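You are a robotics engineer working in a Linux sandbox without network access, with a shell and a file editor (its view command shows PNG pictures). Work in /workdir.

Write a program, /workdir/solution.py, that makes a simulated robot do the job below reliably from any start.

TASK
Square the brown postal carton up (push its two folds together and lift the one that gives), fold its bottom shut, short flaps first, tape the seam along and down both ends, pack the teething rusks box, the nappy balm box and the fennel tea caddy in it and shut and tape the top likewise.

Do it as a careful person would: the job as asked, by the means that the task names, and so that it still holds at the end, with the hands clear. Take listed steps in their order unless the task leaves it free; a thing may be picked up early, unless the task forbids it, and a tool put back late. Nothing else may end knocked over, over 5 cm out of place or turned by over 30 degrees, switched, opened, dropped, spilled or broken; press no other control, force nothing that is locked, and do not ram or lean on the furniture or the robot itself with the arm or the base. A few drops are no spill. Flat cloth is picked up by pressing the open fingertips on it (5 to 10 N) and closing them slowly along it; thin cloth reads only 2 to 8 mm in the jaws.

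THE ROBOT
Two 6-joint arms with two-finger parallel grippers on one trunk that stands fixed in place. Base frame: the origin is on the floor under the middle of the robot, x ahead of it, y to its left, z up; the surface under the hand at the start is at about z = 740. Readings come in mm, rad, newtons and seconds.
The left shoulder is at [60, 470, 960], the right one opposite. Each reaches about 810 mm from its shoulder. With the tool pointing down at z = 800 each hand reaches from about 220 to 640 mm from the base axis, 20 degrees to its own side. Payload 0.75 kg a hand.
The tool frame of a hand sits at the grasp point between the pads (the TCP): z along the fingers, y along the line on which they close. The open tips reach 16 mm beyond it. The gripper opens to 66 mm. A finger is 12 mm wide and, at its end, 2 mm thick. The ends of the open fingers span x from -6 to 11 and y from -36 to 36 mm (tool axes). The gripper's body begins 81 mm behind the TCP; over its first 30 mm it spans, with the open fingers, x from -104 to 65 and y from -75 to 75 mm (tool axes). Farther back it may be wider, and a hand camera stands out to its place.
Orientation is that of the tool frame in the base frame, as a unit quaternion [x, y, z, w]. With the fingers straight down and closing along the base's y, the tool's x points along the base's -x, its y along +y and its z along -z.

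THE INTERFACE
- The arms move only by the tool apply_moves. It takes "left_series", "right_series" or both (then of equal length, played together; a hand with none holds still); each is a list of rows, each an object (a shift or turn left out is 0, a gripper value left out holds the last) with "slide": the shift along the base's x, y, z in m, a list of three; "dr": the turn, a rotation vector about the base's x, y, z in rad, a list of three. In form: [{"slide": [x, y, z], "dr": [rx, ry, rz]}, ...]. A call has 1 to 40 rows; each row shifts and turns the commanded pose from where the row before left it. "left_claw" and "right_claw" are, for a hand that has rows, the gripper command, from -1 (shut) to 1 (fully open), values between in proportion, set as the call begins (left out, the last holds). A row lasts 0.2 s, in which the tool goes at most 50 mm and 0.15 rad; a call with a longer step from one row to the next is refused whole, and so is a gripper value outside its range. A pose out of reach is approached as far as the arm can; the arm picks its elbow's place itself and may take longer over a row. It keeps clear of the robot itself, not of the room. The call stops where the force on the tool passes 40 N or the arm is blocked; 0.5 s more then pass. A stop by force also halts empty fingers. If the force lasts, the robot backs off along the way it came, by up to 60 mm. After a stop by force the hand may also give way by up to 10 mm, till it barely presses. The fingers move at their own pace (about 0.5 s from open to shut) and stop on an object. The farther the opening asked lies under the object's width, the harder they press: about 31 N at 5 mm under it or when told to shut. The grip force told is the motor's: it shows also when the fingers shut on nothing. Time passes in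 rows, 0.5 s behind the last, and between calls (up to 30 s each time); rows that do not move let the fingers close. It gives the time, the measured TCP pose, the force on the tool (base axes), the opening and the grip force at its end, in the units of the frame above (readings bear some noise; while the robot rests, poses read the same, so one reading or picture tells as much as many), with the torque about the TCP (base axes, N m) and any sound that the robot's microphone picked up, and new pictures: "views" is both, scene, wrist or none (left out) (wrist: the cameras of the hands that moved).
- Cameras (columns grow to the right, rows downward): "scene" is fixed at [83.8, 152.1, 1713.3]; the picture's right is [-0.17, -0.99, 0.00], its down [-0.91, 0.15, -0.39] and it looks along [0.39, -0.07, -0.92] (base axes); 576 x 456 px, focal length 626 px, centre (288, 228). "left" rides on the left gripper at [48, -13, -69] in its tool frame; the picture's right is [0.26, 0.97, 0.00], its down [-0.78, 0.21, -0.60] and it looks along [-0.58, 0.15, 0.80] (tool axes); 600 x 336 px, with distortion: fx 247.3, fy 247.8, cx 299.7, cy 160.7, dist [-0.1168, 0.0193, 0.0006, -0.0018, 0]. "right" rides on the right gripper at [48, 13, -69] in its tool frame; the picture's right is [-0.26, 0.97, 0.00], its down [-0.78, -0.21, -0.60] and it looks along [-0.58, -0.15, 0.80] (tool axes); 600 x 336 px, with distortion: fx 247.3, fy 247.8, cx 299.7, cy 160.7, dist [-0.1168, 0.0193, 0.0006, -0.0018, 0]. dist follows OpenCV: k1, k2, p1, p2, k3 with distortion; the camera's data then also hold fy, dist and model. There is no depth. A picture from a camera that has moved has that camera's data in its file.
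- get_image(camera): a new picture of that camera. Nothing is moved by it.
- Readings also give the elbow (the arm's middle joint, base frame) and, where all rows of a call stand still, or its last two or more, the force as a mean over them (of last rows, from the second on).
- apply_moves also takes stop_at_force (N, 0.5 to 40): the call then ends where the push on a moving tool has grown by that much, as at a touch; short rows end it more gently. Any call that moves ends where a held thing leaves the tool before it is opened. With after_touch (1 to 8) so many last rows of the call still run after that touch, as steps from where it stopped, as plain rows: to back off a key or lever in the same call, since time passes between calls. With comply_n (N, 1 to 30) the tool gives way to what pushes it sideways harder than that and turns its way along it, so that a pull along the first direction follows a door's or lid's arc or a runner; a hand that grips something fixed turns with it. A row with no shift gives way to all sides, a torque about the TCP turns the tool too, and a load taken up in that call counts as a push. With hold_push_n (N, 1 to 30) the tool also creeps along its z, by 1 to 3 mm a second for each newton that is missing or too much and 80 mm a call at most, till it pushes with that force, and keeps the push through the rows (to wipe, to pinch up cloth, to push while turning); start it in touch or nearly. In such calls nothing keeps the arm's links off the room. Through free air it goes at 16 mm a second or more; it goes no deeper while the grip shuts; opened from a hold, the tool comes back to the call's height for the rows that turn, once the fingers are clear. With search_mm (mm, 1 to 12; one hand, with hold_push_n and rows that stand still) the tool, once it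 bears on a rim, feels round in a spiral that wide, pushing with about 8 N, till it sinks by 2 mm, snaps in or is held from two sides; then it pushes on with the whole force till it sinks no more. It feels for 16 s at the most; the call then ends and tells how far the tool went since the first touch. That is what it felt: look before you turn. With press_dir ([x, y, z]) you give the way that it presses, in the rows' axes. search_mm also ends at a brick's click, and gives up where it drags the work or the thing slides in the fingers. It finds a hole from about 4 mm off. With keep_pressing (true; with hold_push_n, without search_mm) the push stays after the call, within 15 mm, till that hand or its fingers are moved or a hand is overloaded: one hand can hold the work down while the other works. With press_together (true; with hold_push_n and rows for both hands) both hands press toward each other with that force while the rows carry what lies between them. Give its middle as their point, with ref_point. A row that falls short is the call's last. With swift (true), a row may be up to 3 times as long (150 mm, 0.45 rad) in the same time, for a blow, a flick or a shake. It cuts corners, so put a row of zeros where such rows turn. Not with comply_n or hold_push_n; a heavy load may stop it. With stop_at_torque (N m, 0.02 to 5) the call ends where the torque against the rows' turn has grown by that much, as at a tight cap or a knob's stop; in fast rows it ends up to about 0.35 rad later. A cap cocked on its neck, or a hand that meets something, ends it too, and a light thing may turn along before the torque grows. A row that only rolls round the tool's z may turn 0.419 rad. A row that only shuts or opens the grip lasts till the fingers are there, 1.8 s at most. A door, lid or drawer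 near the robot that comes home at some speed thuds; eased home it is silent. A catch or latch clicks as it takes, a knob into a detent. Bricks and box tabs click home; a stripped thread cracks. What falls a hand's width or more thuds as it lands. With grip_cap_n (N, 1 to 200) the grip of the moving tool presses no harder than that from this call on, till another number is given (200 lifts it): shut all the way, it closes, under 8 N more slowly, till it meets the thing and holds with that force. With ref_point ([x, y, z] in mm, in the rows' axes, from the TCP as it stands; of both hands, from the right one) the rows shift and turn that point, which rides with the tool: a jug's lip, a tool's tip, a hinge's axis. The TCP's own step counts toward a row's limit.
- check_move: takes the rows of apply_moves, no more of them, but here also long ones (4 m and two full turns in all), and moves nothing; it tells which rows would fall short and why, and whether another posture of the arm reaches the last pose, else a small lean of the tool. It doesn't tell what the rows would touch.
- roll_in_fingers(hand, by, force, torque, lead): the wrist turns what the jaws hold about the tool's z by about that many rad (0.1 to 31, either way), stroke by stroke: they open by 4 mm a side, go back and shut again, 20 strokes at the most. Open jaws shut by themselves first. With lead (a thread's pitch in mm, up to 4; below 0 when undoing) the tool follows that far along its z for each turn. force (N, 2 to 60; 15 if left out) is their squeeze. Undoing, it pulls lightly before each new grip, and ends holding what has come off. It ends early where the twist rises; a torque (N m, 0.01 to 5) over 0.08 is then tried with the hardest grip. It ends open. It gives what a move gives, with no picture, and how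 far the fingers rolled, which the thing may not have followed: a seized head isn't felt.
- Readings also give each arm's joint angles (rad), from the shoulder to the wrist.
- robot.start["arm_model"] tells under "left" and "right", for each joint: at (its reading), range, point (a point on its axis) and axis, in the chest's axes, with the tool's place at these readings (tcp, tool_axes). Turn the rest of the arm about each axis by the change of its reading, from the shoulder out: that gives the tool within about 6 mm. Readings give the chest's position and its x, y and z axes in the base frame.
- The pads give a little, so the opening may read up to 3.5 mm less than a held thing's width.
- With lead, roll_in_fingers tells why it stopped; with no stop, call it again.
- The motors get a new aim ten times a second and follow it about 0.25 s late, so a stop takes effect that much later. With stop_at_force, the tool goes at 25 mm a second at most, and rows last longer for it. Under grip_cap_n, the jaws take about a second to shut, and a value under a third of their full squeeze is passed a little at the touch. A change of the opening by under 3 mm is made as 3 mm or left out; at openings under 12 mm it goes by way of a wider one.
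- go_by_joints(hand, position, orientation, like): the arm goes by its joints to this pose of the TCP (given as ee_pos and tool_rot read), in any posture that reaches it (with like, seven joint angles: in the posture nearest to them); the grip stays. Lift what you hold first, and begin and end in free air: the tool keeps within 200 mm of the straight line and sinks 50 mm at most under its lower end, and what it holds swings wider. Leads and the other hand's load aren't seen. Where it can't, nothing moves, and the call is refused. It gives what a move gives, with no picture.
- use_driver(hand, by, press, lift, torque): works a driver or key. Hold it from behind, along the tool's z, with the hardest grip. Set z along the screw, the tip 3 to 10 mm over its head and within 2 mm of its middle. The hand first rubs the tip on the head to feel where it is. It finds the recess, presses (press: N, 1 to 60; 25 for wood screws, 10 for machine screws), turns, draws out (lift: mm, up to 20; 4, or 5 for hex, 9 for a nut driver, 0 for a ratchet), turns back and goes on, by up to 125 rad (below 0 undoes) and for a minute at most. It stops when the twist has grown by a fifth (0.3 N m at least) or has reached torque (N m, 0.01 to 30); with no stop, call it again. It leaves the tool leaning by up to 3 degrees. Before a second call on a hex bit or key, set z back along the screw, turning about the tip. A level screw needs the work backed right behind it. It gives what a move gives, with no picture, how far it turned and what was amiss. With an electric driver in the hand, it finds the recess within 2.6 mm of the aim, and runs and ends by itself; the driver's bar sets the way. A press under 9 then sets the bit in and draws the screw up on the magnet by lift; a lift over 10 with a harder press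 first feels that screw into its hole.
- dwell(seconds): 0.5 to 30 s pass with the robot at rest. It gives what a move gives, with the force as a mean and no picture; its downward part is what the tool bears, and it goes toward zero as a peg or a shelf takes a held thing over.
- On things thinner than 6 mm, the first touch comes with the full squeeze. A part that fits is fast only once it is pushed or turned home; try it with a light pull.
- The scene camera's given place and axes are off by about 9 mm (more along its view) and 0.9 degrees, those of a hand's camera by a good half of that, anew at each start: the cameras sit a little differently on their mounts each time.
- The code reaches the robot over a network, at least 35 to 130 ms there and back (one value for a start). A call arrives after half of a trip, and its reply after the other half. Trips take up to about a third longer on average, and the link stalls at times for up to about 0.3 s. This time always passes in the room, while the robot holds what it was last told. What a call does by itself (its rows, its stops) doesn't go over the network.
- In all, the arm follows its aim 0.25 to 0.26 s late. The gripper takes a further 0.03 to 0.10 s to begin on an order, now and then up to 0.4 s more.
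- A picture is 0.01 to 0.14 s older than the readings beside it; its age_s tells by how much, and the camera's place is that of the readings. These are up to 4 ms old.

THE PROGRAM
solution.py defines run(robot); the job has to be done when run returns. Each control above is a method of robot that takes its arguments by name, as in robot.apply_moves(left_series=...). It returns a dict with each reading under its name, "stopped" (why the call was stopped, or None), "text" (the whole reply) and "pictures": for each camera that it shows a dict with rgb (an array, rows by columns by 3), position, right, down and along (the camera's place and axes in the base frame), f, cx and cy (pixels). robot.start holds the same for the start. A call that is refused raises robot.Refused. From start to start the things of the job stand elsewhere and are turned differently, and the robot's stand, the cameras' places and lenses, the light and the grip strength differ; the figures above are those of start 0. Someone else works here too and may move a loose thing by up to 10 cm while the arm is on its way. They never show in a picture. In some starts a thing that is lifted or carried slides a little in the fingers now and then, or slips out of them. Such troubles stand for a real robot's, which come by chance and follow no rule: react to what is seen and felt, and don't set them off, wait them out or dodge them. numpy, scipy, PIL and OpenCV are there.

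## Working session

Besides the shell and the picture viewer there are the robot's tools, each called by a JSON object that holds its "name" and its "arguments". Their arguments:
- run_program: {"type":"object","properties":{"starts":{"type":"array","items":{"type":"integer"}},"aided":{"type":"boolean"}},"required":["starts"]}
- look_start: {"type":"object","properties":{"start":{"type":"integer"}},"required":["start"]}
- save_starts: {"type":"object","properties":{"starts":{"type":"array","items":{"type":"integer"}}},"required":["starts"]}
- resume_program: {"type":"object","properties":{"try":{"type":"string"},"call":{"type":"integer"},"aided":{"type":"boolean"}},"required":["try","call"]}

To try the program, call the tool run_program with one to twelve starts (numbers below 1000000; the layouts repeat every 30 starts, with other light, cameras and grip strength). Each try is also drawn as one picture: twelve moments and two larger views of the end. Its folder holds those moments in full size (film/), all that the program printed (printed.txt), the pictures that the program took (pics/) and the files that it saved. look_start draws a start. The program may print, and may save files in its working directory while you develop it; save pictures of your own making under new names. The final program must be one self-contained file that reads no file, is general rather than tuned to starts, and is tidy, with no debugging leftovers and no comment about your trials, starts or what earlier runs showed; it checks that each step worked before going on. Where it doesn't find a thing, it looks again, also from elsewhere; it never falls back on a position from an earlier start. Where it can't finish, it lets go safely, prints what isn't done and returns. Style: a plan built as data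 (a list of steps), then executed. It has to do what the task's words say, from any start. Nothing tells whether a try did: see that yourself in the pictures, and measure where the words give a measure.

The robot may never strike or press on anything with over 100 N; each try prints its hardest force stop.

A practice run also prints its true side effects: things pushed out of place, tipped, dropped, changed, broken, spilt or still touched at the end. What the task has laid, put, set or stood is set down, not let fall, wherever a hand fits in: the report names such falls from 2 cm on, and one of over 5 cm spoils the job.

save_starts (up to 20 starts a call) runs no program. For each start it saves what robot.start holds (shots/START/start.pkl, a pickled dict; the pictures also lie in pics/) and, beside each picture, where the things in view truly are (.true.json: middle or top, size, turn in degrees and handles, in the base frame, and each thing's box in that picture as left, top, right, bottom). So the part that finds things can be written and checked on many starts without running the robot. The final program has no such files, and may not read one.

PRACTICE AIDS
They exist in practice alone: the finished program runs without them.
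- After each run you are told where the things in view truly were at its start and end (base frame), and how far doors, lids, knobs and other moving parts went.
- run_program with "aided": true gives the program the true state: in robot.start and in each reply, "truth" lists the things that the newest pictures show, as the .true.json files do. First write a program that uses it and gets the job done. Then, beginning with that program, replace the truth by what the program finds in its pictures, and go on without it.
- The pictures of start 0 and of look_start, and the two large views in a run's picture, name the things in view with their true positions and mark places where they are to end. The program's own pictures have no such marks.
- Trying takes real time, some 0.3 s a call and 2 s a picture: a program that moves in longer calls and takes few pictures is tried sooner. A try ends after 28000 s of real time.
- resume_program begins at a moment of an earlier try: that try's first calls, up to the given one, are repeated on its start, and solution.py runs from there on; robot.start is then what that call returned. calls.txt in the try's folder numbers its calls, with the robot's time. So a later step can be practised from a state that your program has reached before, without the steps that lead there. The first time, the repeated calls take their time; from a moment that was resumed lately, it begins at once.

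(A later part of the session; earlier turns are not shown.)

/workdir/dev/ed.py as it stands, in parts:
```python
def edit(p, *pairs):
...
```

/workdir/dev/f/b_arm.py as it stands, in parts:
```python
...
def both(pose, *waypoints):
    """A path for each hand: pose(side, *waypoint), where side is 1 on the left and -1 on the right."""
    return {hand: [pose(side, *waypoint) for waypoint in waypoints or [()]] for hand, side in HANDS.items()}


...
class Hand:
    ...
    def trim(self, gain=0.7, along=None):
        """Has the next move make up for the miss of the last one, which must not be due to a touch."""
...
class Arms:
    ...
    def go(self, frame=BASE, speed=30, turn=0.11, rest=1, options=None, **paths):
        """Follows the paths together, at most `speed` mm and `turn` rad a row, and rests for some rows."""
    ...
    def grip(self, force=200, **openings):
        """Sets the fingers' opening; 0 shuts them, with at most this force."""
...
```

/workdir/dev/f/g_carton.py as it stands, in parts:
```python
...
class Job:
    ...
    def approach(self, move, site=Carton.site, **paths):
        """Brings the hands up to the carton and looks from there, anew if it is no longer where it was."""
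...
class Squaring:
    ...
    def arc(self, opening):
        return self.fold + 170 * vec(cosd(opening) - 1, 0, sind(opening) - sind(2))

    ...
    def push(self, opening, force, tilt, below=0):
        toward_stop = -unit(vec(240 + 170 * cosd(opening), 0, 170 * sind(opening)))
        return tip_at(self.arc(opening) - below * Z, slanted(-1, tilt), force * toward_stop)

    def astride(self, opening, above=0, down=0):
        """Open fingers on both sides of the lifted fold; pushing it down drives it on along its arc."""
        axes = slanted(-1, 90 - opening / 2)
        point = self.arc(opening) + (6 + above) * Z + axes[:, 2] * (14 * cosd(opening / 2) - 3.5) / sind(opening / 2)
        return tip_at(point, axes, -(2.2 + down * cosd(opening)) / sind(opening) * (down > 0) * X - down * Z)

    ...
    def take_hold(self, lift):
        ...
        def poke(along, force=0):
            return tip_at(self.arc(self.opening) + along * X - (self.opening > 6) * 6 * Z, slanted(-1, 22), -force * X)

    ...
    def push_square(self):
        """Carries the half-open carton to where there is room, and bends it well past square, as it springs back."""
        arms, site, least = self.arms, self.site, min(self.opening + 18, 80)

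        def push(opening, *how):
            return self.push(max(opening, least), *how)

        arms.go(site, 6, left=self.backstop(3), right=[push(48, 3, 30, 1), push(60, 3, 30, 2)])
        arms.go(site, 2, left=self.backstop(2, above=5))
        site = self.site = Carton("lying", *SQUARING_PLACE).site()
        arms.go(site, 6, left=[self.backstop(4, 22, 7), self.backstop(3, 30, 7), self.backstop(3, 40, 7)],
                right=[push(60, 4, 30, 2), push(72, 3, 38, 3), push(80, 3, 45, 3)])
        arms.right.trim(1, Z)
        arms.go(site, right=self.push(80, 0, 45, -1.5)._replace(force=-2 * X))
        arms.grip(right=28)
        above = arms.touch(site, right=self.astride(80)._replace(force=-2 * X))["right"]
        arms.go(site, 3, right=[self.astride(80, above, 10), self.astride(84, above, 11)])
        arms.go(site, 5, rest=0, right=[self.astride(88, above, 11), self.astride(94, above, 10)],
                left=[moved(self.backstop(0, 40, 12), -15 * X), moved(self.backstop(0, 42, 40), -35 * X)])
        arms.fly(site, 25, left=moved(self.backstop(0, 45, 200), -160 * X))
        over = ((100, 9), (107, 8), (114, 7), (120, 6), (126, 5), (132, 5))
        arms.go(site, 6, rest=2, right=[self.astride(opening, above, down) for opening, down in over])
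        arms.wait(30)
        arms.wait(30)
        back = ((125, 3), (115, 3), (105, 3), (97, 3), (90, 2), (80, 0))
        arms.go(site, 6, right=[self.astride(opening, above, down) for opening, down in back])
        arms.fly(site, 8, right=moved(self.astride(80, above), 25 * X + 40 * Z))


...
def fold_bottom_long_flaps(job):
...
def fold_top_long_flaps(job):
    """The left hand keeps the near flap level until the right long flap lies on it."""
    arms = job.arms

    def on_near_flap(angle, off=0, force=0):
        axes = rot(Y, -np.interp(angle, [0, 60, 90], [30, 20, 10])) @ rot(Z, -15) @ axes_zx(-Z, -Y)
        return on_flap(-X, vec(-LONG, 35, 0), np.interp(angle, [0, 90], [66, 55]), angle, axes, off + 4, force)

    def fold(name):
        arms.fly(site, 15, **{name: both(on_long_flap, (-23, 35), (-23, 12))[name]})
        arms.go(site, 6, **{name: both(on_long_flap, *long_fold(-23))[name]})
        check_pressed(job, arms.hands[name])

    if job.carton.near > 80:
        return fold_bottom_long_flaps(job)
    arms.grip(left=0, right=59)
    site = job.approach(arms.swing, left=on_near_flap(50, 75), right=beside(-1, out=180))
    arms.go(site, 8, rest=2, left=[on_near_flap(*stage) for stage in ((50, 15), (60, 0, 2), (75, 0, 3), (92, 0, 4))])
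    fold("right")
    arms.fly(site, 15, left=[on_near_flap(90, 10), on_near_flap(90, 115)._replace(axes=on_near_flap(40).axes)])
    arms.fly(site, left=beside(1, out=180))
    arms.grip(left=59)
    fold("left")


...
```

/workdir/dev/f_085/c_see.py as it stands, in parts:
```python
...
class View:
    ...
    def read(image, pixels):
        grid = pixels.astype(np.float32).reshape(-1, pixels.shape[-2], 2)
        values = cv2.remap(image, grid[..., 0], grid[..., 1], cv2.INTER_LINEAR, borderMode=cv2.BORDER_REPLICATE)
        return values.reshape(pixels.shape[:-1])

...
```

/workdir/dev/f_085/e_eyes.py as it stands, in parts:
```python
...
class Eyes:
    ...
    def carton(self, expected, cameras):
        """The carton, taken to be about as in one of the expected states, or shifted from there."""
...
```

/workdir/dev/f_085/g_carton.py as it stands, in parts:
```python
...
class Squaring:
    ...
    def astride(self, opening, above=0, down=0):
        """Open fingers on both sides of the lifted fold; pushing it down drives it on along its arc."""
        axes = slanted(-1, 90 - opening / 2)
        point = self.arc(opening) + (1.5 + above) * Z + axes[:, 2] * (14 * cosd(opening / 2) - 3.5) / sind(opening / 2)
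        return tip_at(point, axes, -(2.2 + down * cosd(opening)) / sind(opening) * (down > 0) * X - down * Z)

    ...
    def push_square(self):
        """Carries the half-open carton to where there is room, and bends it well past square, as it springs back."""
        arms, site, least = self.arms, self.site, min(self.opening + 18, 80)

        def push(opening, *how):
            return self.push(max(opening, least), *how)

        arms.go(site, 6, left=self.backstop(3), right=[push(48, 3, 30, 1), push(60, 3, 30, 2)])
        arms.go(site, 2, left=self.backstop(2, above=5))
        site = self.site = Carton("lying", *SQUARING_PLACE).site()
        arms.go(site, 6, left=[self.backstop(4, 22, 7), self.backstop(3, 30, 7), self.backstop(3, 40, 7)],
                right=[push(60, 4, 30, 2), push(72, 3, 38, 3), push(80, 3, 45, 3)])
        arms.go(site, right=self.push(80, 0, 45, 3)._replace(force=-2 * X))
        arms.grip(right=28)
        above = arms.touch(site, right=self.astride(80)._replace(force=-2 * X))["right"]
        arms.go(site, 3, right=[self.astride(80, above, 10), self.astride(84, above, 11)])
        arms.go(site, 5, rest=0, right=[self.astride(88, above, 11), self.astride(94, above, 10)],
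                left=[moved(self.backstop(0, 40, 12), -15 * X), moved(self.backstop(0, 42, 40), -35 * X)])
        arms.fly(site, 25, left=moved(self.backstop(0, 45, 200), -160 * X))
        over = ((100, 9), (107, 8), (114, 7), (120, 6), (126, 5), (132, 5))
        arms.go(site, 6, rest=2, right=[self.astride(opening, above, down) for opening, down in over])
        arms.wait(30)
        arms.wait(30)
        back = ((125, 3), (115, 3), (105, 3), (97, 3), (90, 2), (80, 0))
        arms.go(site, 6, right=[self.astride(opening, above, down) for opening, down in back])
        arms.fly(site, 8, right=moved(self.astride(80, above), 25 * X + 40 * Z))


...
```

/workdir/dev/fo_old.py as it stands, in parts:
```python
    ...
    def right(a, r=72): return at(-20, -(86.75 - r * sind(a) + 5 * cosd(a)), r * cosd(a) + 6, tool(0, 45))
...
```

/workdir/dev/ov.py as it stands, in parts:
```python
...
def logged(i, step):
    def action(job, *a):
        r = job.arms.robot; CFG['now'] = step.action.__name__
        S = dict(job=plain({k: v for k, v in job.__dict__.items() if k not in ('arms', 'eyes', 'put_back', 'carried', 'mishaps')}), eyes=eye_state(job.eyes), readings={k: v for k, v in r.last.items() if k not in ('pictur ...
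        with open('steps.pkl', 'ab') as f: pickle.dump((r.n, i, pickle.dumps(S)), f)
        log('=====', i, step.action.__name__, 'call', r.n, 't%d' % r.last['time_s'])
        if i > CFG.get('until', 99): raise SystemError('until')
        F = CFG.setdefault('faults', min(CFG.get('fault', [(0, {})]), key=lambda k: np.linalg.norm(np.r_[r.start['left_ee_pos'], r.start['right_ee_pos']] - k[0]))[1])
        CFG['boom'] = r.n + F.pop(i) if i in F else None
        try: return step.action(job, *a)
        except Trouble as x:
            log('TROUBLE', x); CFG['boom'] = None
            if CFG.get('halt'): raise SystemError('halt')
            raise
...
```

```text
truly, at the end (base frame, mm): teething rusks box middle [516.0, 367.0, 779.0], turned -68.0 degrees; brown postal carton inside top [368.0, -32.0, 828.0], turned -77.0 degrees; nappy balm box middle [354.0, 302.0, 761.0], turned -64.0 degrees; fennel tea caddy middle [436.0, 334.0, 780.0], turned -68.0 degrees; brown postal carton back bottom flap middle [351.0, -179.0, 842.0], turned to 0.5 degrees (shut 90.0, open 0.0); brown postal carton back wall middle [442.0, -158.0, 843.0], turned to 145.2 degrees (shut 90.0, open 0.0); brown postal carton right bottom flap middle [366.0, -228.0, 791.0], turned to 0.3 degrees (shut 90.0, open 0.0); brown postal carton right wall middle [454.0, -208.0, 791.0], turned to 34.8 degrees (shut 90.0, open 0.0); brown postal carton left wall middle [401.0, 28.0, 794.0], turned to 34.8 degrees (shut 90.0, open 0.0); brown postal carton back top flap middle [534.0, -137.0, 842.0], turned to 0.4 degrees (shut 90.0, open 0.0); brown postal carton left bottom flap middle [313.0, 9.0, 794.0], turned to -0.2 degrees (shut 90.0, open 0.0); brown postal carton left top flap middle [488.0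, 48.0, 794.0], turned to -0.6 degrees (shut 90.0, open 0.0); red tape gun middle [466.0, -395.0, 769.0], turned 27.0 degrees; brown postal carton right top flap middle [541.0, -188.0, 791.0], turned to 0.4 degrees (shut 90.0, open 0.0); cream goods tray middle [437.0, 335.0, 747.0], turned -68.0 degrees; brown postal carton front bottom flap middle [320.0, -43.0, 742.0], turned to 1.0 degrees (shut 90.0, open 0.0)
truly, parts that move: brown postal carton left bottom flap turns from 90 (shut) to 0 (open) degrees: 0 at the start, -0.3 to 0 on the way, -0.2 at the end; brown postal carton front bottom flap turns from 90 (shut) to 0 (open) degrees: 0 at the start, 0 to 1.1 on the way, 1 at the end; brown postal carton left wall turns from 90 (shut) to 0 (open) degrees: 2 at the start, 2 to 95.1 on the way, 34.8 at the end; brown postal carton back bottom flap turns from 90 (shut) to 0 (open) degrees: 0 at the start, 0 to 0.5 on the way, 0.5 at the end; brown postal carton left top flap turns from 90 (shut) to 0 (open) degrees: 0 at the start, -0.9 to 0 on the way, -0.6 at the end; brown postal carton back wall turns from 90 (shut) to 0 (open) degrees: 178 at the start, 84.9 to 178 on the way, 145.2 at the end; brown postal carton front top flap turns from 90 (shut) to 0 (open) degrees: 0 at the start, 0 to 1.7 on the way, 1.2 at the end; brown postal carton back top flap turns from 90 (shut) to 0 (open) degrees: 0 at the start, 0 to 0.4 on the way, 0.4 at the end
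Trying to square the carton up: injected.
Trying to square the carton up: the fingers met nothing.
Trying to square the carton up: the fingers met nothing.
Trying to square the carton up: the fingers met nothing.
Not done: square the carton up; stand it bottom up; spread the long bottom flaps; fold the short bottom flaps; turn the seam toward the gun; fold the long bottom flaps; hold the bottom shut; tape the bottom; tip the carton over; set it on its bottom; pack the teething rusks box; pack the nappy balm box; pack the fennel tea caddy; turn the carton for its short flaps; fold the short top flaps; turn the seam toward the gun; fold the long top flaps; hold the top shut; tape the top; take the hands away

start 62: the program ran to its end; ended at 2001 s after 1038 calls; force stops 0; side effects: none; picture: runs/089_start62/film.png
truly, at the start (base frame, mm): brown postal carton middle [388.0, 53.0, 742.0], turned -91.0 degrees; teething rusks box middle [503.0, 275.0, 779.0], turned -88.0 degrees; brown postal carton inside top [343.0, 53.0, 828.0], turned -91.0 degrees; nappy balm box middle [328.0, 270.0, 761.0], turned -84.0 degrees; fennel tea caddy middle [416.0, 272.0, 780.0], turned -88.0 degrees; brown postal carton back bottom flap middle [291.0, -116.0, 752.0], turned to 0.0 degrees (shut 90.0, open 0.0); brown postal carton front bottom flap middle [294.0, 54.0, 742.0], turned to 0.0 degrees (shut 90.0, open 0.0); brown postal carton left bottom flap middle [299.0, 89.0, 749.0], turned to 0.0 degrees (shut 90.0, open 0.0); brown postal carton back wall middle [385.0, -117.0, 752.0], turned to 178.0 degrees (shut 90.0, open 0.0); brown postal carton left wall middle [389.0, 88.0, 749.0], turned to 2.0 degrees (shut 90.0, open 0.0); cream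 goods tray middle [418.0, 273.0, 747.0], turned -88.0 degrees; brown postal carton back top flap middle [479.0, -119.0, 752.0], turned to 0.0 degrees (shut 90.0, open 0.0); brown postal carton front top flap middle [482.0, 51.0, 742.0], turned to 0.0 degrees (shut 90.0, open 0.0); brown postal carton left top flap middle [478.0, 86.0, 749.0], turned to 0.0 degrees (shut 90.0, open 0.0); red tape gun middle [427.0, -332.0, 769.0], turned 17.0 degrees
truly, at the end (base frame, mm): brown postal carton middle [395.0, -143.0, 792.0], turned 1.0 degrees; nappy balm box middle [379.0, -237.0, 764.0], turned 0.0 degrees; fennel tea caddy middle [386.0, -183.0, 780.0], turned -89.0 degrees; brown postal carton back top flap middle [396.0, -283.0, 871.0], turned to 50.1 degrees (shut 90.0, open 0.0); brown postal carton left top flap middle [317.0, -231.0, 841.0], turned to 87.5 degrees (shut 90.0, open 0.0); brown postal carton front top flap middle [395.0, -132.0, 885.0], turned to -13.8 degrees (shut 90.0, open 0.0); brown postal carton right top flap middle [475.0, -228.0, 835.0], turned to 95.7 degrees (shut 90.0, open 0.0); brown postal carton back wall middle [396.0, -316.0, 792.0], turned to 89.9 degrees (shut 90.0, open 0.0); brown postal carton left wall middle [274.0, -231.0, 792.0], turned to 90.1 degrees (shut 90.0, open 0.0); red tape gun middle [439.0, -369.0, 789.0], turned 4.0 degrees; brown postal carton back bottom flap middle [396.0, -273.0, 742.0], turned to 90.1 degrees (shut 90.0, open 0.0); cream goods tray middle [418.0, 273.0, 747.0], turned -88.0 degrees; brown postal carton front bottom flap middle [395.0, -186.0, 742.0], turned to 90.1 degrees (shut 90.0, open 0.0); brown postal carton right bottom flap middle [474.0, -228.0, 745.0], turned to 89.8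 degrees (shut 90.0, open 0.0)
truly, parts that move: brown postal carton back bottom flap turns from 90 (shut) to 0 (open) degrees: 0 at the start, -33.4 to 91.1 on the way, 90.1 at the end; brown postal carton front bottom flap turns from 90 (shut) to 0 (open) degrees: 0 at the start, -31.8 to 91.1 on the way, 90.1 at the end; brown postal carton left bottom flap turns from 90 (shut) to 0 (open) degrees: 0 at the start, 0 to 157 on the way, 89.8 at the end; brown postal carton back wall turns from 90 (shut) to 0 (open) degrees: 178 at the start, 45 to 178 on the way, 89.9 at the end; brown postal carton left wall turns from 90 (shut) to 0 (open) degrees: 2 at the start, 2 to 135 on the way, 90.1 at the end; brown postal carton back top flap turns from 90 (shut) to 0 (open) degrees: 0 at the start, -49.5 to 90.5 on the way, 50.1 at the end; brown postal carton front top flap turns from 90 (shut) to 0 (open) degrees: 0 at the start, -49.1 to 2.5 on the way, -13.8 at the end; brown postal carton left top flap turns from 90 (shut) to 0 (open) degrees: 0 at the start, 0 to 113.2 on the way, 87.5 at the end
Trying to square the carton up: injected.
Trying to spread the long bottom flaps: injected.
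Trying to turn the seam toward the gun: injected.
Trying to fold the long bottom flaps: the left long flap doesn't go down.
Trying to hold the bottom shut: injected.
Trying to tape the bottom: injected.
Trying to tip the carton over: injected.
Trying to set it on its bottom: injected.
Trying to pack the teething rusks box: injected.
Trying to pack the nappy balm box: stopped in row 5 (left hand): the held thing left the tool; the commanded pose is now the measured one.
Trying to turn the seam toward the gun: injected.
Trying to fold the long top flaps: injected.
Trying to tape the top: the tape gun isn't to be seen in the hand.
Trying to tape the top: the left hand can't reach [ 323. -167.  861.].
Trying to fold the long top flaps: the left hand can't reach [ 417. -161.  916.].
Trying to fold the long top flaps: the left hand can't reach [ 416. -160.  916.].
Not done: tape the top; take the hands away

start 63: the program ran to its end; ended at 464 s after 218 calls; force stops 1, the hardest at 40 N; side effects: none; picture: runs/089_start63/film.png
truly, at the start (base frame, mm): brown postal carton middle [441.0, 16.0, 742.0], turned -91.0 degrees; teething rusks box middle [494.0, 307.0, 779.0], turned -87.0 degrees; brown postal carton inside top [397.0, 17.0, 828.0], turned -91.0 degrees; nappy balm box middle [319.0, 299.0, 761.0], turned -83.0 degrees; fennel tea caddy middle [407.0, 303.0, 780.0], turned -87.0 degrees; brown postal carton front bottom flap middle [348.0, 17.0, 742.0], turned to 0.0 degrees (shut 90.0, open 0.0); brown postal carton left bottom flap middle [352.0, 53.0, 749.0], turned to 0.0 degrees (shut 90.0, open 0.0); cream goods tray middle [409.0, 303.0, 747.0], turned -87.0 degrees; brown postal carton back bottom flap middle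 [345.0, -152.0, 752.0], turned to 0.0 degrees (shut 90.0, open 0.0); brown postal carton left wall middle [442.0, 51.0, 749.0], turned to 2.0 degrees (shut 90.0, open 0.0); brown postal carton back wall middle [439.0, -154.0, 752.0], turned to 178.0 degrees (shut 90.0, open 0.0); brown postal carton left top flap middle [532.0, 50.0, 749.0], turned to 0.0 degrees (shut 90.0, open 0.0); brown postal carton front top flap middle [535.0, 15.0, 742.0], turned to 0.0 degrees (shut 90.0, open 0.0); brown postal carton back top flap middle [533.0, -155.0, 752.0], turned to 0.0 degrees (shut 90.0, open 0.0)
truly, at the end (base frame, mm): brown postal carton middle [295.0, 14.0, 876.0], turned -28.0 degrees; teething rusks box middle [493.0, 307.0, 779.0], turned -88.0 degrees; brown postal carton inside top [336.0, 91.0, 921.0], turned -28.0 degrees; nappy balm box middle [319.0, 300.0, 761.0], turned -84.0 degrees; fennel tea caddy middle [407.0, 303.0, 780.0], turned -88.0 degrees; brown postal carton back bottom flap middle [405.0, 158.0, 970.0], turned to -10.5 degrees (shut 90.0, open 0.0); brown postal carton left bottom flap middle [242.0, 141.0, 966.0], turned to 0.9 degrees (shut 90.0, open 0.0); brown postal carton back wall middle [401.0, 152.0, 876.0], turned to 99.8 degrees (shut 90.0, open 0.0); brown postal carton right bottom flap middle [455.0, 25.0, 966.0], turned to 0.8 degrees (shut 90.0, open 0.0); brown postal carton front bottom flap middle [291.0, 8.0, 970.0], turned to -10.1 degrees (shut 90.0, open 0.0); brown postal carton left wall middle [241.0, 141.0, 876.0], turned to 80.2 degrees (shut 90.0, open 0.0); brown postal carton right wall middle [455.0, 25.0, 876.0], turned to 80.2 degrees (shut 90.0, open 0.0); brown postal carton back top flap middle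 [401.0, 152.0, 783.0], turned to -0.4 degrees (shut 90.0, open 0.0); brown postal carton left top flap middle [242.0, 140.0, 787.0], turned to 1.0 degrees (shut 90.0, open 0.0); brown postal carton right top flap middle [455.0, 25.0, 787.0], turned to -0.0 degrees (shut 90.0, open 0.0); red tape gun middle [459.0, -416.0, 769.0], turned 31.0 degrees
truly, parts that move: brown postal carton front bottom flap turns from 90 (shut) to 0 (open) degrees: 0 at the start, -31.5 to 1.4 on the way, -10.1 at the end; brown postal carton left bottom flap turns from 90 (shut) to 0 (open) degrees: 0 at the start, -1.3 to 5.5 on the way, 0.9 at the end; brown postal carton back bottom flap turns from 90 (shut) to 0 (open) degrees: 0 at the start, -33 to 0.1 on the way, -10.5 at the end; brown postal carton left wall turns from 90 (shut) to 0 (open) degrees: 2 at the start, 2 to 131.1 on the way, 80.2 at the end; brown postal carton back wall turns from 90 (shut) to 0 (open) degrees: 178 at the start, 48.9 to 178 on the way, 99.8 at the end; brown postal carton left top flap turns from 90 (shut) to 0 (open) degrees: 0 at the start, 0 to 1 on the way, 1 at the end; brown postal carton front top flap turns from 90 (shut) to 0 (open) degrees: 0 at the start, 0 to 1 on the way, 0.3 at the end; brown postal carton back top flap turns from 90 (shut) to 0 (open) degrees: 0 at the start, -0.4 to 1.3 on the way, -0.4 at the end
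Trying to square the carton up: injected.
Trying to spread the long bottom flaps: injected.
Trying to fold the short bottom flaps: stopped in row 38 (left hand): the force on the tool passed its limit at 40 N (the readings are from after the stop); the commanded pose is now the measured one.
After that: the carton isn't to be seen as expected.
Trying to fold the short bottom flaps: the carton isn't to be seen as expected.
After that: the carton isn't to be seen as expected.
Trying to fold the short bottom flaps: the carton isn't to be seen as expected.
After that: the carton isn't to be seen as expected.
Trying to fold the short bottom flaps: the carton isn't to be seen as expected.
After that: the carton isn't to be seen as expected.
Not done: fold the short bottom flaps; turn the seam toward the gun; fold the long bottom flaps; hold the bottom shut; tape the bottom; tip the carton over; set it on its bottom; pack the teething rusks box; pack the nappy balm box; pack the fennel tea caddy; turn the carton for its short flaps; fold the short top flaps; turn the seam toward the gun; fold the long top flaps; hold the top shut; tape the top; take the hands away

start 64: the program ran to its end; ended at 1779 s after 868 calls; force stops 0; side effects: none; picture: runs/089_start64/film.png
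truly, at the start (base frame, mm): brown postal carton middle [378.0, 7.0, 742.0], turned -82.0 degrees; teething rusks box middle [567.0, 294.0, 779.0], turned -104.0 degrees; brown postal carton inside top [334.0, 1.0, 828.0], turned -82.0 degrees; nappy balm box middle [397.0, 336.0, 761.0], turned -100.0 degrees; fennel tea caddy middle [483.0, 315.0, 780.0], turned -104.0 degrees; brown postal carton left wall middle [373.0, 42.0, 749.0], turned to 2.0 degrees (shut 90.0, open 0.0); brown postal carton front bottom flap middle [285.0, -6.0, 742.0], turned to 0.0 degrees (shut 90.0, open 0.0); brown postal carton left bottom flap middle [284.0, 29.0, 749.0], turned to 0.0 degrees (shut 90.0, open 0.0); brown postal carton back wall middle [403.0, -161.0, 752.0], turned to 178.0 degrees (shut 90.0, open 0.0); brown postal carton back bottom flap middle [310.0, -174.0, 752.0], turned to 0.0 degrees (shut 90.0, open 0.0); brown postal carton front top flap middle [471.0, 21.0, 742.0], turned to 0.0 degrees (shut 90.0, open 0.0); brown postal carton left top flap middle [462.0, 55.0, 749.0], turned to 0.0 degrees (shut 90.0, open 0.0); brown postal carton back top flap middle [496.0, -147.0, 752.0], turned to 0.0 degrees (shut 90.0, open 0.0); cream goods tray middle [485.0, 314.0, 747.0], turned -104.0 degrees
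truly, at the end (base frame, mm): brown postal carton middle [415.0, -155.0, 792.0], turned -5.0 degrees; nappy balm box middle [395.0, -250.0, 764.0], turned -5.0 degrees; fennel tea caddy middle [404.0, -199.0, 779.0], turned -109.0 degrees; brown postal carton back top flap middle [407.0, -295.0, 871.0], turned to 50.4 degrees (shut 90.0, open 0.0); brown postal carton left top flap middle [331.0, -233.0, 842.0], turned to 85.7 degrees (shut 90.0, open 0.0); brown postal carton front top flap middle [416.0, -141.0, 884.0], turned to -18.5 degrees (shut 90.0, open 0.0); brown postal carton right top flap middle [488.0, -251.0, 833.0], turned to 97.8 degrees (shut 90.0, open 0.0); brown postal carton back wall middle [404.0, -328.0, 792.0], turned to 92.1 degrees (shut 90.0, open 0.0); brown postal carton left wall middle [288.0, -230.0, 792.0], turned to 87.9 degrees (shut 90.0, open 0.0); brown postal carton back bottom flap middle [408.0, -285.0, 742.0], turned to 90.0 degrees (shut 90.0, open 0.0); brown postal carton front bottom flap middle [410.0, -198.0, 742.0], turned to 90.0 degrees (shut 90.0, open 0.0); brown postal carton right bottom flap middle [488.0, -251.0, 745.0], turned to 89.8 degrees (shut 90.0, open 0.0); cream goods tray middle [485.0, 314.0, 747.0], turned -104.0 degrees; red tape gun middle [545.0, -421.0, 769.0], turned 0.0 degrees
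truly, parts that move: brown postal carton left wall turns from 90 (shut) to 0 (open) degrees: 2 at the start, 2 to 131.4 on the way, 87.9 at the end; brown postal carton front bottom flap turns from 90 (shut) to 0 (open) degrees: 0 at the start, -32.4 to 90.4 on the way, 90 at the end; brown postal carton left bottom flap turns from 90 (shut) to 0 (open) degrees: 0 at the start, 0 to 157.3 on the way, 89.8 at the end; brown postal carton back wall turns from 90 (shut) to 0 (open) degrees: 178 at the start, 48.6 to 178 on the way, 92.1 at the end; brown postal carton back bottom flap turns from 90 (shut) to 0 (open) degrees: 0 at the start, -32.2 to 90.5 on the way, 90 at the end; brown postal carton front top flap turns from 90 (shut) to 0 (open) degrees: 0 at the start, -49.2 to 2.1 on the way, -18.5 at the end; brown postal carton left top flap turns from 90 (shut) to 0 (open) degrees: 0 at the start, -0.8 to 94.5 on the way, 85.7 at the end; brown postal carton back top flap turns from 90 (shut) to 0 (open) degrees: 0 at the start, -51.2 to 90.4 on the way, 50.4 at the end
Trying to fold the short bottom flaps: injected.
Trying to tape the bottom: injected.
Trying to tip the carton over: injected.
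Trying to set it on its bottom: injected.
Trying to fold the short top flaps: injected.
Trying to fold the long top flaps: injected.
Trying to tape the top: the tape gun isn't to be seen in the hand.
Trying to tape the top: the tape gun isn't to be seen in the hand.
Trying to fold the long top flaps: the left hand can't reach [ 437. -148.  920.].
Trying to fold the long top flaps: the left hand can't reach [ 438. -143.  921.].
Not done: tape the top; take the hands away

start 66: the program ran to its end; ended at 182 s after 107 calls; force stops 0; side effects: none; picture: runs/089_start66/film.png
truly, at the start (base frame, mm): brown postal carton middle [406.0, -2.0, 742.0], turned -76.0 degrees; teething rusks box middle [555.0, 277.0, 779.0], turned -92.0 degrees; brown postal carton inside top [363.0, -13.0, 828.0], turned -76.0 degrees; nappy balm box middle [380.0, 282.0, 761.0], turned -88.0 degrees; fennel tea caddy middle [468.0, 279.0, 780.0], turned -92.0 degrees; brown postal carton front bottom flap middle [315.0, -25.0, 742.0], turned to 0.0 degrees (shut 90.0, open 0.0); brown postal carton left bottom flap middle [310.0, 10.0, 749.0], turned to 0.0 degrees (shut 90.0, open 0.0); brown postal carton back bottom flap middle [356.0, -190.0, 752.0], turned to 0.0 degrees (shut 90.0, open 0.0); brown postal carton left wall middle [398.0, 32.0, 749.0], turned to 2.0 degrees (shut 90.0, open 0.0); brown postal carton back wall middle [447.0, -167.0, 752.0], turned to 178.0 degrees (shut 90.0, open 0.0); cream goods tray middle [470.0, 279.0, 747.0], turned -92.0 degrees; brown postal carton front top flap middle [497.0, 20.0, 742.0], turned to 0.0 degrees (shut 90.0, open 0.0); brown postal carton left top flap middle [485.0, 53.0, 749.0], turned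 to 0.0 degrees (shut 90.0, open 0.0); brown postal carton back top flap middle [538.0, -145.0, 752.0], turned to 0.0 degrees (shut 90.0, open 0.0); red tape gun middle [452.0, -404.0, 769.0], turned -16.0 degrees
truly, at the end (base frame, mm): brown postal carton middle [248.0, -21.0, 876.0], turned -76.0 degrees; teething rusks box middle [555.0, 277.0, 779.0], turned -92.0 degrees; brown postal carton inside top [332.0, 1.0, 921.0], turned -76.0 degrees; nappy balm box middle [380.0, 282.0, 761.0], turned -88.0 degrees; fennel tea caddy middle [468.0, 279.0, 780.0], turned -92.0 degrees; brown postal carton right bottom flap middle [348.0, -186.0, 966.0], turned to -1.0 degrees (shut 90.0, open 0.0); brown postal carton left bottom flap middle [292.0, 50.0, 966.0], turned to -0.1 degrees (shut 90.0, open 0.0); brown postal carton back bottom flap middle [391.0, -115.0, 970.0], turned to 0.9 degrees (shut 90.0, open 0.0); brown postal carton right wall middle [348.0, -186.0, 876.0], turned to 41.6 degrees (shut 90.0, open 0.0); brown postal carton left wall middle [291.0, 50.0, 876.0], turned to 41.6 degrees (shut 90.0, open 0.0); brown postal carton front bottom flap middle [248.0, -21.0, 970.0], turned to 0.6 degrees (shut 90.0, open 0.0); brown postal carton back wall middle [392.0, -115.0, 876.0], turned to 138.4 degrees (shut 90.0, open 0.0); brown postal carton right top flap middle [348.0, -186.0, 787.0], turned to -0.1 degrees (shut 90.0, open 0.0); brown postal carton left top flap middle [291.0, 50.0, 787.0], turned to 0.0 degrees (shut 90.0, open 0.0); brown postal carton back top flap middle [391.0, -115.0, 783.0], turned to 1.5 degrees (shut 90.0, open 0.0); red tape gun middle [452.0, -404.0, 769.0], turned -16.0 degrees
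truly, parts that move: brown postal carton front bottom flap turns from 90 (shut) to 0 (open) degrees: 0 at the start, 0 to 0.6 on the way, 0.6 at the end; brown postal carton left bottom flap turns from 90 (shut) to 0 (open) degrees: 0 at the start, -0.1 to 0 on the way, -0.1 at the end; brown postal carton back bottom flap turns from 90 (shut) to 0 (open) degrees: 0 at the start, 0 to 0.9 on the way, 0.9 at the end; brown postal carton left wall turns from 90 (shut) to 0 (open) degrees: 2 at the start, 2 to 94.2 on the way, 41.6 at the end; brown postal carton back wall turns from 90 (shut) to 0 (open) degrees: 178 at the start, 85.8 to 178 on the way, 138.4 at the end; brown postal carton front top flap turns from 90 (shut) to 0 (open) degrees: 0 at the start, 0 to 0.9 on the way, 0.5 at the end; brown postal carton left top flap turns from 90 (shut) to 0 (open) degrees: 0 at the start, 0 to 0 on the way, 0 at the end; brown postal carton back top flap turns from 90 (shut) to 0 (open) degrees: 0 at the start, 0 to 1.5 on the way, 1.5 at the end
Trying to square the carton up: injected.
After that: the carton isn't to be seen as expected.
Trying to square the carton up: the carton isn't to be seen as expected.
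After that: the carton isn't to be seen as expected.
Trying to square the carton up: the carton isn't to be seen as expected.
After that: the carton isn't to be seen as expected.
Trying to square the carton up: the carton isn't to be seen as expected.
After that: the carton isn't to be seen as expected.
Not done: square the carton up; stand it bottom up; spread the long bottom flaps; fold the short bottom flaps; turn the seam toward the gun; fold the long bottom flaps; hold the bottom shut; tape the bottom; tip the carton over; set it on its bottom; pack the teething rusks box; pack the nappy balm box; pack the fennel tea caddy; turn the carton for its short flaps; fold the short top flaps; turn the seam toward the gun; fold the long top flaps; hold the top shut; tape the top; take the hands away

start 67: the program ran to its end; ended at 2139 s after 1083 calls; force stops 2, the hardest at 51 N; side effects: none; picture: runs/089_start67/film.png
truly, at the start (base frame, mm): brown postal carton middle [397.0, 63.0, 742.0], turned -88.0 degrees; teething rusks box middle [491.0, 322.0, 779.0], turned -88.0 degrees; brown postal carton inside top [353.0, 61.0, 828.0], turned -88.0 degrees; nappy balm box middle [316.0, 317.0, 761.0], turned -84.0 degrees; fennel tea caddy middle [404.0, 319.0, 780.0], turned -88.0 degrees; cream goods tray middle [406.0, 319.0, 747.0], turned -88.0 degrees; brown postal carton front bottom flap middle [303.0, 59.0, 742.0], turned to 0.0 degrees (shut 90.0, open 0.0); brown postal carton left bottom flap middle [306.0, 95.0, 749.0], turned to 0.0 degrees (shut 90.0, open 0.0); brown postal carton back bottom flap middle [310.0, -110.0, 752.0], turned to 0.0 degrees (shut 90.0, open 0.0); brown postal carton left wall middle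 [396.0, 98.0, 749.0], turned to 2.0 degrees (shut 90.0, open 0.0); brown postal carton back wall middle [403.0, -107.0, 752.0], turned to 178.0 degrees (shut 90.0, open 0.0); brown postal carton left top flap middle [486.0, 101.0, 749.0], turned to 0.0 degrees (shut 90.0, open 0.0); brown postal carton front top flap middle [491.0, 66.0, 742.0], turned to 0.0 degrees (shut 90.0, open 0.0); brown postal carton back top flap middle [497.0, -104.0, 752.0], turned to 0.0 degrees (shut 90.0, open 0.0)
truly, at the end (base frame, mm): brown postal carton middle [406.0, -155.0, 792.0], turned -3.0 degrees; nappy balm box middle [394.0, -249.0, 764.0], turned 0.0 degrees; fennel tea caddy middle [395.0, -195.0, 779.0], turned -106.0 degrees; brown postal carton back top flap middle [402.0, -297.0, 872.0], turned to 48.4 degrees (shut 90.0, open 0.0); brown postal carton left top flap middle [324.0, -236.0, 842.0], turned to 85.7 degrees (shut 90.0, open 0.0); brown postal carton front top flap middle [407.0, -140.0, 883.0], turned to -21.2 degrees (shut 90.0, open 0.0); brown postal carton right top flap middle [481.0, -248.0, 836.0], turned to 94.5 degrees (shut 90.0, open 0.0); brown postal carton back wall middle [400.0, -329.0, 792.0], turned to 91.7 degrees (shut 90.0, open 0.0); brown postal carton left wall middle [281.0, -235.0, 792.0], turned to 88.3 degrees (shut 90.0, open 0.0); brown postal carton back bottom flap middle [403.0, -286.0, 742.0], turned to 90.0 degrees (shut 90.0, open 0.0); brown postal carton front bottom flap middle [403.0, -199.0, 742.0], turned to 90.0 degrees (shut 90.0, open 0.0); brown postal carton right bottom flap middle [481.0, -248.0, 745.0], turned to 89.7 degrees (shut 90.0, open 0.0); red tape gun middle [465.0, -424.0, 769.0], turned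 -10.0 degrees; cream goods tray middle [419.0, 367.0, 747.0], turned -103.0 degrees
truly, parts that move: brown postal carton front bottom flap turns from 90 (shut) to 0 (open) degrees: 0 at the start, -33.1 to 90.5 on the way, 90 at the end; brown postal carton left bottom flap turns from 90 (shut) to 0 (open) degrees: 0 at the start, 0 to 157.2 on the way, 89.7 at the end; brown postal carton back bottom flap turns from 90 (shut) to 0 (open) degrees: 0 at the start, -32.3 to 90.6 on the way, 90 at the end; brown postal carton left wall turns from 90 (shut) to 0 (open) degrees: 2 at the start, 2 to 130.9 on the way, 88.3 at the end; brown postal carton back wall turns from 90 (shut) to 0 (open) degrees: 178 at the start, 49.1 to 178 on the way, 91.7 at the end; brown postal carton left top flap turns from 90 (shut) to 0 (open) degrees: 0 at the start, -1.4 to 95.6 on the way, 85.7 at the end; brown postal carton front top flap turns from 90 (shut) to 0 (open) degrees: 0 at the start, -50.5 to 2.1 on the way, -21.2 at the end; brown postal carton back top flap turns from 90 (shut) to 0 (open) degrees: 0 at the start, -49.8 to 90.4 on the way, 48.4 at the end
Trying to square the carton up: injected.
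Trying to square the carton up: the fingers met nothing.
Trying to spread the long bottom flaps: injected.
Trying to fold the short bottom flaps: stopped in row 38 (right hand): the force on the tool passed its limit at 42 N (the readings are from after the stop); the commanded pose is now the measured one.
Trying to turn the seam toward the gun: injected.
Trying to fold the long bottom flaps: the left long flap doesn't go down.
Trying to hold the bottom shut: injected.
Trying to tape the bottom: injected.
Trying to tip the carton over: injected.
Trying to set it on its bottom: injected.
Trying to pack the teething rusks box: stopped in row 5 (left hand): the held thing left the tool; the commanded pose is now the measured one.
Trying to pack the nappy balm box: injected.
Trying to turn the seam toward the gun: injected.
Trying to fold the long top flaps: injected.
Trying to tape the top: the tape gun isn't to be seen in the hand.
Trying to tape the top: the tape gun isn't to be seen in the hand.
Trying to fold the long top flaps: the left hand can't reach [ 428. -155.  920.].
Trying to fold the long top flaps: the left hand can't reach [ 428. -156.  920.].
Not done: tape the top; take the hands away
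```

```bash
cd /workdir; sed -i "s/F = CFG.setdefault('faults', min(CFG.get('fault', \[(0, {})\]), key=lambda k: np.linalg.norm(np.r_\[r.start\['left_ee_pos'\], r.start\['right_ee_pos'\]\] - k\[0\]))\[1\])/F = CFG.setdefault('faults', next((k[1] for k in CFG.get('fault', []) if np.linalg.norm(np.r_[r.start['left_ee_pos'], r.start['right_ee_pos']] - k[0]) < 3), CFG.get('everywhere', {})))/" dev/ov.py; grep -c everywhere dev/ov.py; for s in 64; do cut -c1-140 runs/089_start$s/log.txt | grep -v "^!!" | grep -A100 -m1 "===== 18" | awk '/carton 3/{c++; if(c>1)next} !/carton 3/{c=0} {print}' | head -40; done
```

```text
1
===== 18 fold_top_long_flaps call 660 t1316
665 carton 3 upright [386 -72 12 88 -24 -24 55 99] err [-0.5 2.4 0.5] [0 -1 0 -1 -2] 0.8s
TROUBLE injected
681 carton 3 upright [386 -72 12 88 -24 51 86 99] err [-1.2 2.6 0.6] [0 75 1 -22 -1] 3.3s
===== 18 fold_top_long_flaps call 693 t1365
699 carton 3 upright [386 -72 12 88 -24 51 86 99] err [-0.7 2.1 0.5] [1 0 -1 0 -3] 1.0s
===== 19 hold_shut call 701 t1409
711 carton 1 upright [402 -153 3 88 -18 53 94 98] err [0.8 2.4 0.5] [0 106 37 -2 -6] 0.4s
===== 20 tape_seam call 711 t1438
714 tape gun [562 -423 0] err [6.7 2.6 0.5]
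716 tape gun [562 -423 0] err [5.1 1.8 0.5]
718 tape gun [562 -423 0] err [3. 2.1 0.7]
TROUBLE the tape gun isn't to be seen in the hand
742 carton 3 upright [403 -155 3 88 -18 51 86 98] err [-0.1 2.3 0.5] [-1 65 1 1 -7] 4.4s
===== 18 fold_top_long_flaps call 754 t1510
759 carton 3 upright [403 -156 3 88 -18 51 86 98] err [0. 1.4 0.5] [0 -1 -1 0 -1] 1.0s
===== 19 hold_shut call 761 t1554
771 carton 1 upright [408 -240 -5 88 -18 53 91 98] err [2.1 1.5 0. ] [1 105 37 1 -6] 0.4s
===== 20 tape_seam call 771 t1584
774 tape gun [553 -421 0] err [7.8 1.5 0.7]
776 tape gun [553 -421 0] err [4.7 0.9 0.8]
778 tape gun [553 -421 0] err [3.4 2.1 0.8]
TROUBLE the tape gun isn't to be seen in the hand
802 carton 3 upright [410 -241 -6 88 -18 50 86 98] err [1.9 1.1 0.8] [0 67 1 4 -2] 4.5s
===== 18 fold_top_long_flaps call 814 t1655
819 carton 3 upright [410 -242 -6 88 -18 50 86 98] err [0.1 0.4 0.8] [1 -1 -1 1 1] 1.0s
TROUBLE the left hand can't reach [437. -148. 920.]
829 carton 3 upright [410 -242 -6 88 -18 50 86 98] err [2.3 0.2 0.5] [0 0 1 -1 0] 4.9s
===== 18 fold_top_long_flaps call 841 t1707
846 carton 3 upright [410 -242 -6 88 -18 50 86 98] err [0.3 0.2 0.7] [1 -1 -1 1 0] 1.0s
TROUBLE the left hand can't reach [438. -143. 921.]
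856 carton 3 upright [410 -242 -6 88 -18 50 86 98] err [2.5 -0.1 0.4] [0 0 1 -1 0] 4.4s
===== END
```

```bash
cd /workdir; cut -c1-130 runs/089_start61/log.txt | grep -v "^!!" | sed -n '8,24p'; awk '$1>=50 && $1<=100' runs/089_start61/moves.txt | awk '$1<=60 || $1>=80'
```

```text
32 carton 1 lying [320 21 -90 2 0 0 0 0] err [3.7 0.7 -0.4] [0 0 0 0 0] 0.3s
===== 2 square_up call 32 t33
37 carton 3 lying [320 21 -90 2 0 0 0 0] err [2.1 -0.1 -0.3] [0 0 0 0 0] 0.6s
50 span 413.2
52 span 406.9
53 span 397.2
TROUBLE injected
63 HEARD thud
68 carton 3 lying [361 -39 -101 26 0 0 0 0] err [-0.6 -1.6 -0.6] [1 0 0 0 0] 6.5s
===== 1 drag_into_reach call 68 t95
===== 2 square_up call 68 t95
73 carton 3 lying [361 -39 -101 26 0 0 0 0] err [0.2 -0. -0.6] [0 0 0 0 0] 0.7s
88 span 403.9
89 span 384.7
TROUBLE the fingers met nothing
114 carton 3 lying [413 -3 -92 31 0 0 0 0] err [-0.2 -1.7 -0.4] [0 0 0 0 0] 6.7s
===== 1 drag_into_reach call 114 t175
50 l [304 157 743] e[-0.1 0.8 -0.2] 0.4 F[-6 14 18] w5.0
50 r [308 -256 752] e[2. 0.6 1.4] 0.5 F[-1 -7 -2] w0.0
51 l [304 158 742] e[0.1 1.4 -0.5] 0.2 F[-8 17 24] w4.2
51 r [309 -252 778] e[2.8 1.7 3.8] 1.3 F[-1 -17 -6] w0.0
52 l [304 158 742] e[0.2 1.6 -0.7] 0.4 F[-8 18 25] w3.5
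52 r [309 -244 808] e[3.7 2.7 5. ] 1.4 F[-1 -13 -5] w0.0
53 l [304 157 742] e[-0. 1. -0.3] 0.5 F[-2 5 1] w4.6
53 r [308 -227 843] e[2.2 -1.1 0.4] 0.6 F[0 -7 -4] w0.0
54 l [308 158 743] e[4. 1.7 0.1] 0.5 F[1 2 -2] w5.4
54 r [309 -173 893] e[2.2 -1.2 3.4] 0.8 F[-3 -7 1] w0.0
55 l [305 159 745] e[1.6 2.8 -2.6] 0.5 F[1 2 -8] w5.3
56 l [394 77 747] e[2.9 1.7 -2.3] 0.3 F[2 1 2] w5.4
56 r [398 -197 914] e[2.4 0. 4.9] 1.0 F[1 -2 8] w0.0
57 r [398 -197 914] e[2.3 0.2 0.7] 0.8 F[1 -2 -3] w0.0
58 r [399 -199 915] e[3.4 -1.7 1.1] 1.0 F[-1 -1 0] w28.2
59 r [395 -187 914] e[0.2 1.5 -3.6] 0.4 F[1 -1 3] w28.2
60 l [392 78 746] e[0.7 2.3 -3.8] 0.6 F[1 -1 -1] w5.8
60 r [396 -191 911] e[0.7 -1.9 -6.6] 0.1 F[1 -1 2] w28.2
80 r [290 -310 814] e[-0.1 0.2 -1.5] 0.2 F[-5 -2 3] w0.0
81 r [288 -310 816] e[-1.9 0.6 1.2] 0.3 F[-3 -2 0] w0.0
82 r [290 -311 815] e[-0.5 -0.5 -0.6] 0.4 F[-5 -2 3] w0.0
83 r [291 -303 815] e[-0.5 -0.9 -0.1] 0.1 F[-3 -4 1] w0.0
84 r [292 -301 815] e[-1. -2.2 0.2] 0.3 F[-4 -3 1] w0.0
85 r [292 -296 816] e[-2. -1.1 0.8] 0.2 F[-5 -4 1] w0.0
86 r [293 -293 815] e[-1.3 -2.4 -0.4] 0.3 F[-5 -4 3] w0.0
87 r [294 -293 814] e[-0.9 -6.2 -1.5] 0.7 F[-7 -11 5] w0.0
88 l [372 99 743] e[0.3 1. -0.5] 0.5 F[-1 7 12] w5.0
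88 r [297 -290 820] e[2.9 2.5 4.4] 0.9 F[5 -2 -1] w0.0
89 l [372 98 743] e[-0.3 0.2 0. ] 0.4 F[2 -1 -2] w6.6
89 r [299 -259 865] e[-1. 3.1 0.7] 0.4 F[2 2 -4] w0.0
90 l [373 98 744] e[0.4 0.1 0.4] 0.4 F[3 -1 -3] w6.6
90 r [307 -224 892] e[-0.9 2.8 1.7] 0.5 F[-6 -4 -1] w0.0
91 l [373 99 747] e[1. 1. -1.3] 0.3 F[2 0 -8] w6.6
92 l [393 75 751] e[0.2 -1.4 1.3] 0.3 F[2 0 3] w6.4
92 r [393 -198 909] e[-1.8 1.7 -0.7] 0.4 F[0 -1 4] w0.0
93 r [393 -197 915] e[-1.6 2.4 0.7] 0.3 F[0 -1 -6] w0.0
94 r [394 -197 917] e[-0.9 2.9 2.4] 0.4 F[0 0 -6] w27.8
95 r [395 -189 921] e[0.3 2.4 2.2] 0.1 F[1 0 4] w27.8
96 r [395 -189 918] e[-0.1 2.5 2. ] 0.3 F[1 -1 4] w27.8
97 r [393 -189 915] e[-1.4 2.4 1.8] 0.4 F[1 0 4] w27.8
98 r [394 -189 913] e[-1. 2.6 1.6] 0.4 F[2 -1 4] w27.8
99 r [394 -188 911] e[-1.2 2.6 2.4] 0.5 F[1 -1 4] w27.8
100 r [394 -188 908] e[-0.8 2.7 2.3] 0.4 F[1 -1 4] w27.8
```

```bash
cd /workdir; python3 - <<'E'
exec(open('dev/ed.py').read())
edit('dev/f/g_carton.py',
'''self.arc(opening) + (6 + above) * Z''', '''self.arc(opening) + (1.5 + above) * Z''',
'''        arms.right.trim(1, Z)
        arms.go(site, right=self.push(80, 0, 45, -1.5)._replace(force=-2 * X))
''', '''        arms.go(site, right=self.push(80, 0, 45, 3)._replace(force=-2 * X))
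''',
'''(self.opening > 6) * 6 * Z''', '''(self.opening > 6) * 2 * Z''',
'''    if job.carton.near > 80:
        return fold_bottom_long_flaps(job)
    arms.grip(left=0, right=59)
''', '''    if job.carton.near > 80:
        arms.grip(left=59, right=59)
        site = job.approach(arms.swing, **both(beside, (20, 180)))
        fold("right")
        return fold("left")
    arms.grip(left=0, right=59)
''')
E
cut -c1-130 runs/089_start34/log.txt | grep -v "^!!" | grep -A12 -m1 "===== 11"; cat dev/o.py; grep -n "def \|^class " dev/f/c_see.py
```

```text
===== 11 set_upright call 483 t898
490 carton 3 on end [413 -23 -1 88 1 0 0 0] err [-4.5 -1.1 1.1] [1 -1 3 0 2] 1.0s
TROUBLE injected
505 carton 3 upright [377 53 0 88 -24 -26 0 0] UNSEEN 5.3s
===== 11 set_upright call 505 t968
512 carton 3 upright [377 53 0 88 -24 -26 0 0] UNSEEN 1.0s
TROUBLE the carton isn't to be seen as expected
521 carton 3 upright [377 53 0 88 -24 -26 0 0] UNSEEN 5.2s
===== 11 set_upright call 521 t1003
528 carton 3 upright [377 53 0 88 -24 -26 0 0] UNSEEN 1.0s
TROUBLE the carton isn't to be seen as expected
537 carton 3 upright [377 53 0 88 -24 -26 0 0] UNSEEN 4.7s
===== 11 set_upright call 537 t1038
# offline replay of recorded looks
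import glob, sys, os
CFG = dict(truth='', dump=0)
for f in sorted(glob.glob('/workdir/dev/f/*.py')) + ['/workdir/dev/ov.py']: exec(compile(open(f).read(), f, 'exec'))
Eyes.carton, Eyes.thing, Hand.aims, Eyes.colour_at = _carton, _thing, _aims, _col
if _held: Eyes.held_gun = _held
def cases(run):
    L = []
    with open(glob.glob('/workdir/runs/%s*' % run)[0] + '/cases.pkl', 'rb') as f:
        while True:
            try: L.append(pickle.load(f))
            except EOFError: return L
def eyes_of(c, **over):
    class R: start = c['readings']
    e = Eyes.__new__(Eyes); e.arms = Arms(R); e.__dict__.update(fancy(c['eyes'])); e.__dict__.update(over)
    e.picture = lambda cam: {**c['pics'][cam], 'rgb': cv2.imdecode(c['pics'][cam]['rgb'], 1)}
    return e
def draw(view, parts, err=None, sc=1., crop=None, text='', more=None):
    im = cv2.resize(view.rgb[..., ::-1], None, fx=sc, fy=sc, interpolation=cv2.INTER_CUBIC if sc > 1 else cv2.INTER_AREA); px = np.zeros((0, 2))
    for P, colr in ((more, (0, 0, 255)), (parts, None)):
        if not P: continue
        ends, share, n, col = outline(view, P, err, 3)
        px = (view.project(points_on(P, ends, share), err) + .5) * sc - .5
        for p, e in zip(px, col): cv2.circle(im, tuple(np.round(p * 16).astype(int).tolist()), 8, colr or ((0, 255, 0) if e else (255, 255, 0)), -1, cv2.LINE_AA, 4)
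    if crop:
        c = np.clip((px.max(0) + px.min(0)) / 2 if len(px) else 0 * view.size, vec(*crop) / 2, vec(*im.shape[1::-1]) - vec(*crop) / 2).astype(int); im = im[c[1] - crop[1] // 2:c[1] + crop[1] // 2, c[0] - crop[0] // 2:c[0] + crop[0] // 2].copy()
    cv2.putText(im, str(text), (3, 12), 0, .45, (0, 255, 255), 1); return im
def sheet(ims, cols, name='a'):
    H = max(i.shape[0] for i in ims); W = max(i.shape[1] for i in ims); S = np.zeros((H * ((len(ims) + cols - 1) // cols), W * cols, 3), np.uint8)
    for k, i in enumerate(ims): S[k // cols * H:k // cols * H + i.shape[0], k % cols * W:k % cols * W + i.shape[1]] = i
    cv2.imwrite('/workdir/pics/%s.png' % name, S)
14:class Solid:
17:    def __init__(self, polygon, z0, z1, colour, top=None):
40:def rectangle(x, y):
44:def block(x, y, z, colour=""):
48:def drum(x, y, radius, z, colour=""):
52:def bar(x, y, z, radius, colour=""):
62:def place(solids, origin, axes):
66:def cast(parts, eye, rays):
82:class View:
86:    def __init__(self, picture, white=None):
102:    def table_tint(self):
113:    def camera(self, error=None):
119:    def correct(self, error):
122:    def into(self, frame, pivot):
126:    def project(self, points, error=None):
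131:    def rays(self, pixels, error=None):
135:    def inside(self, pixels):
139:    def read(image, pixels):
144:    def likeness(self, colour):
157:def corners_of(parts):
164:def points_on(parts, ends, share):
169:def outline(view, parts, error, spacing):
210:def steps_near(view, pixels, normal, colours, reach):
215:    def fall(image, k):
238:def fit(views, model, guess, cov, start=None):
283:def search(view, thing, colour, reach, turns):
297:    def mean(mask):
```

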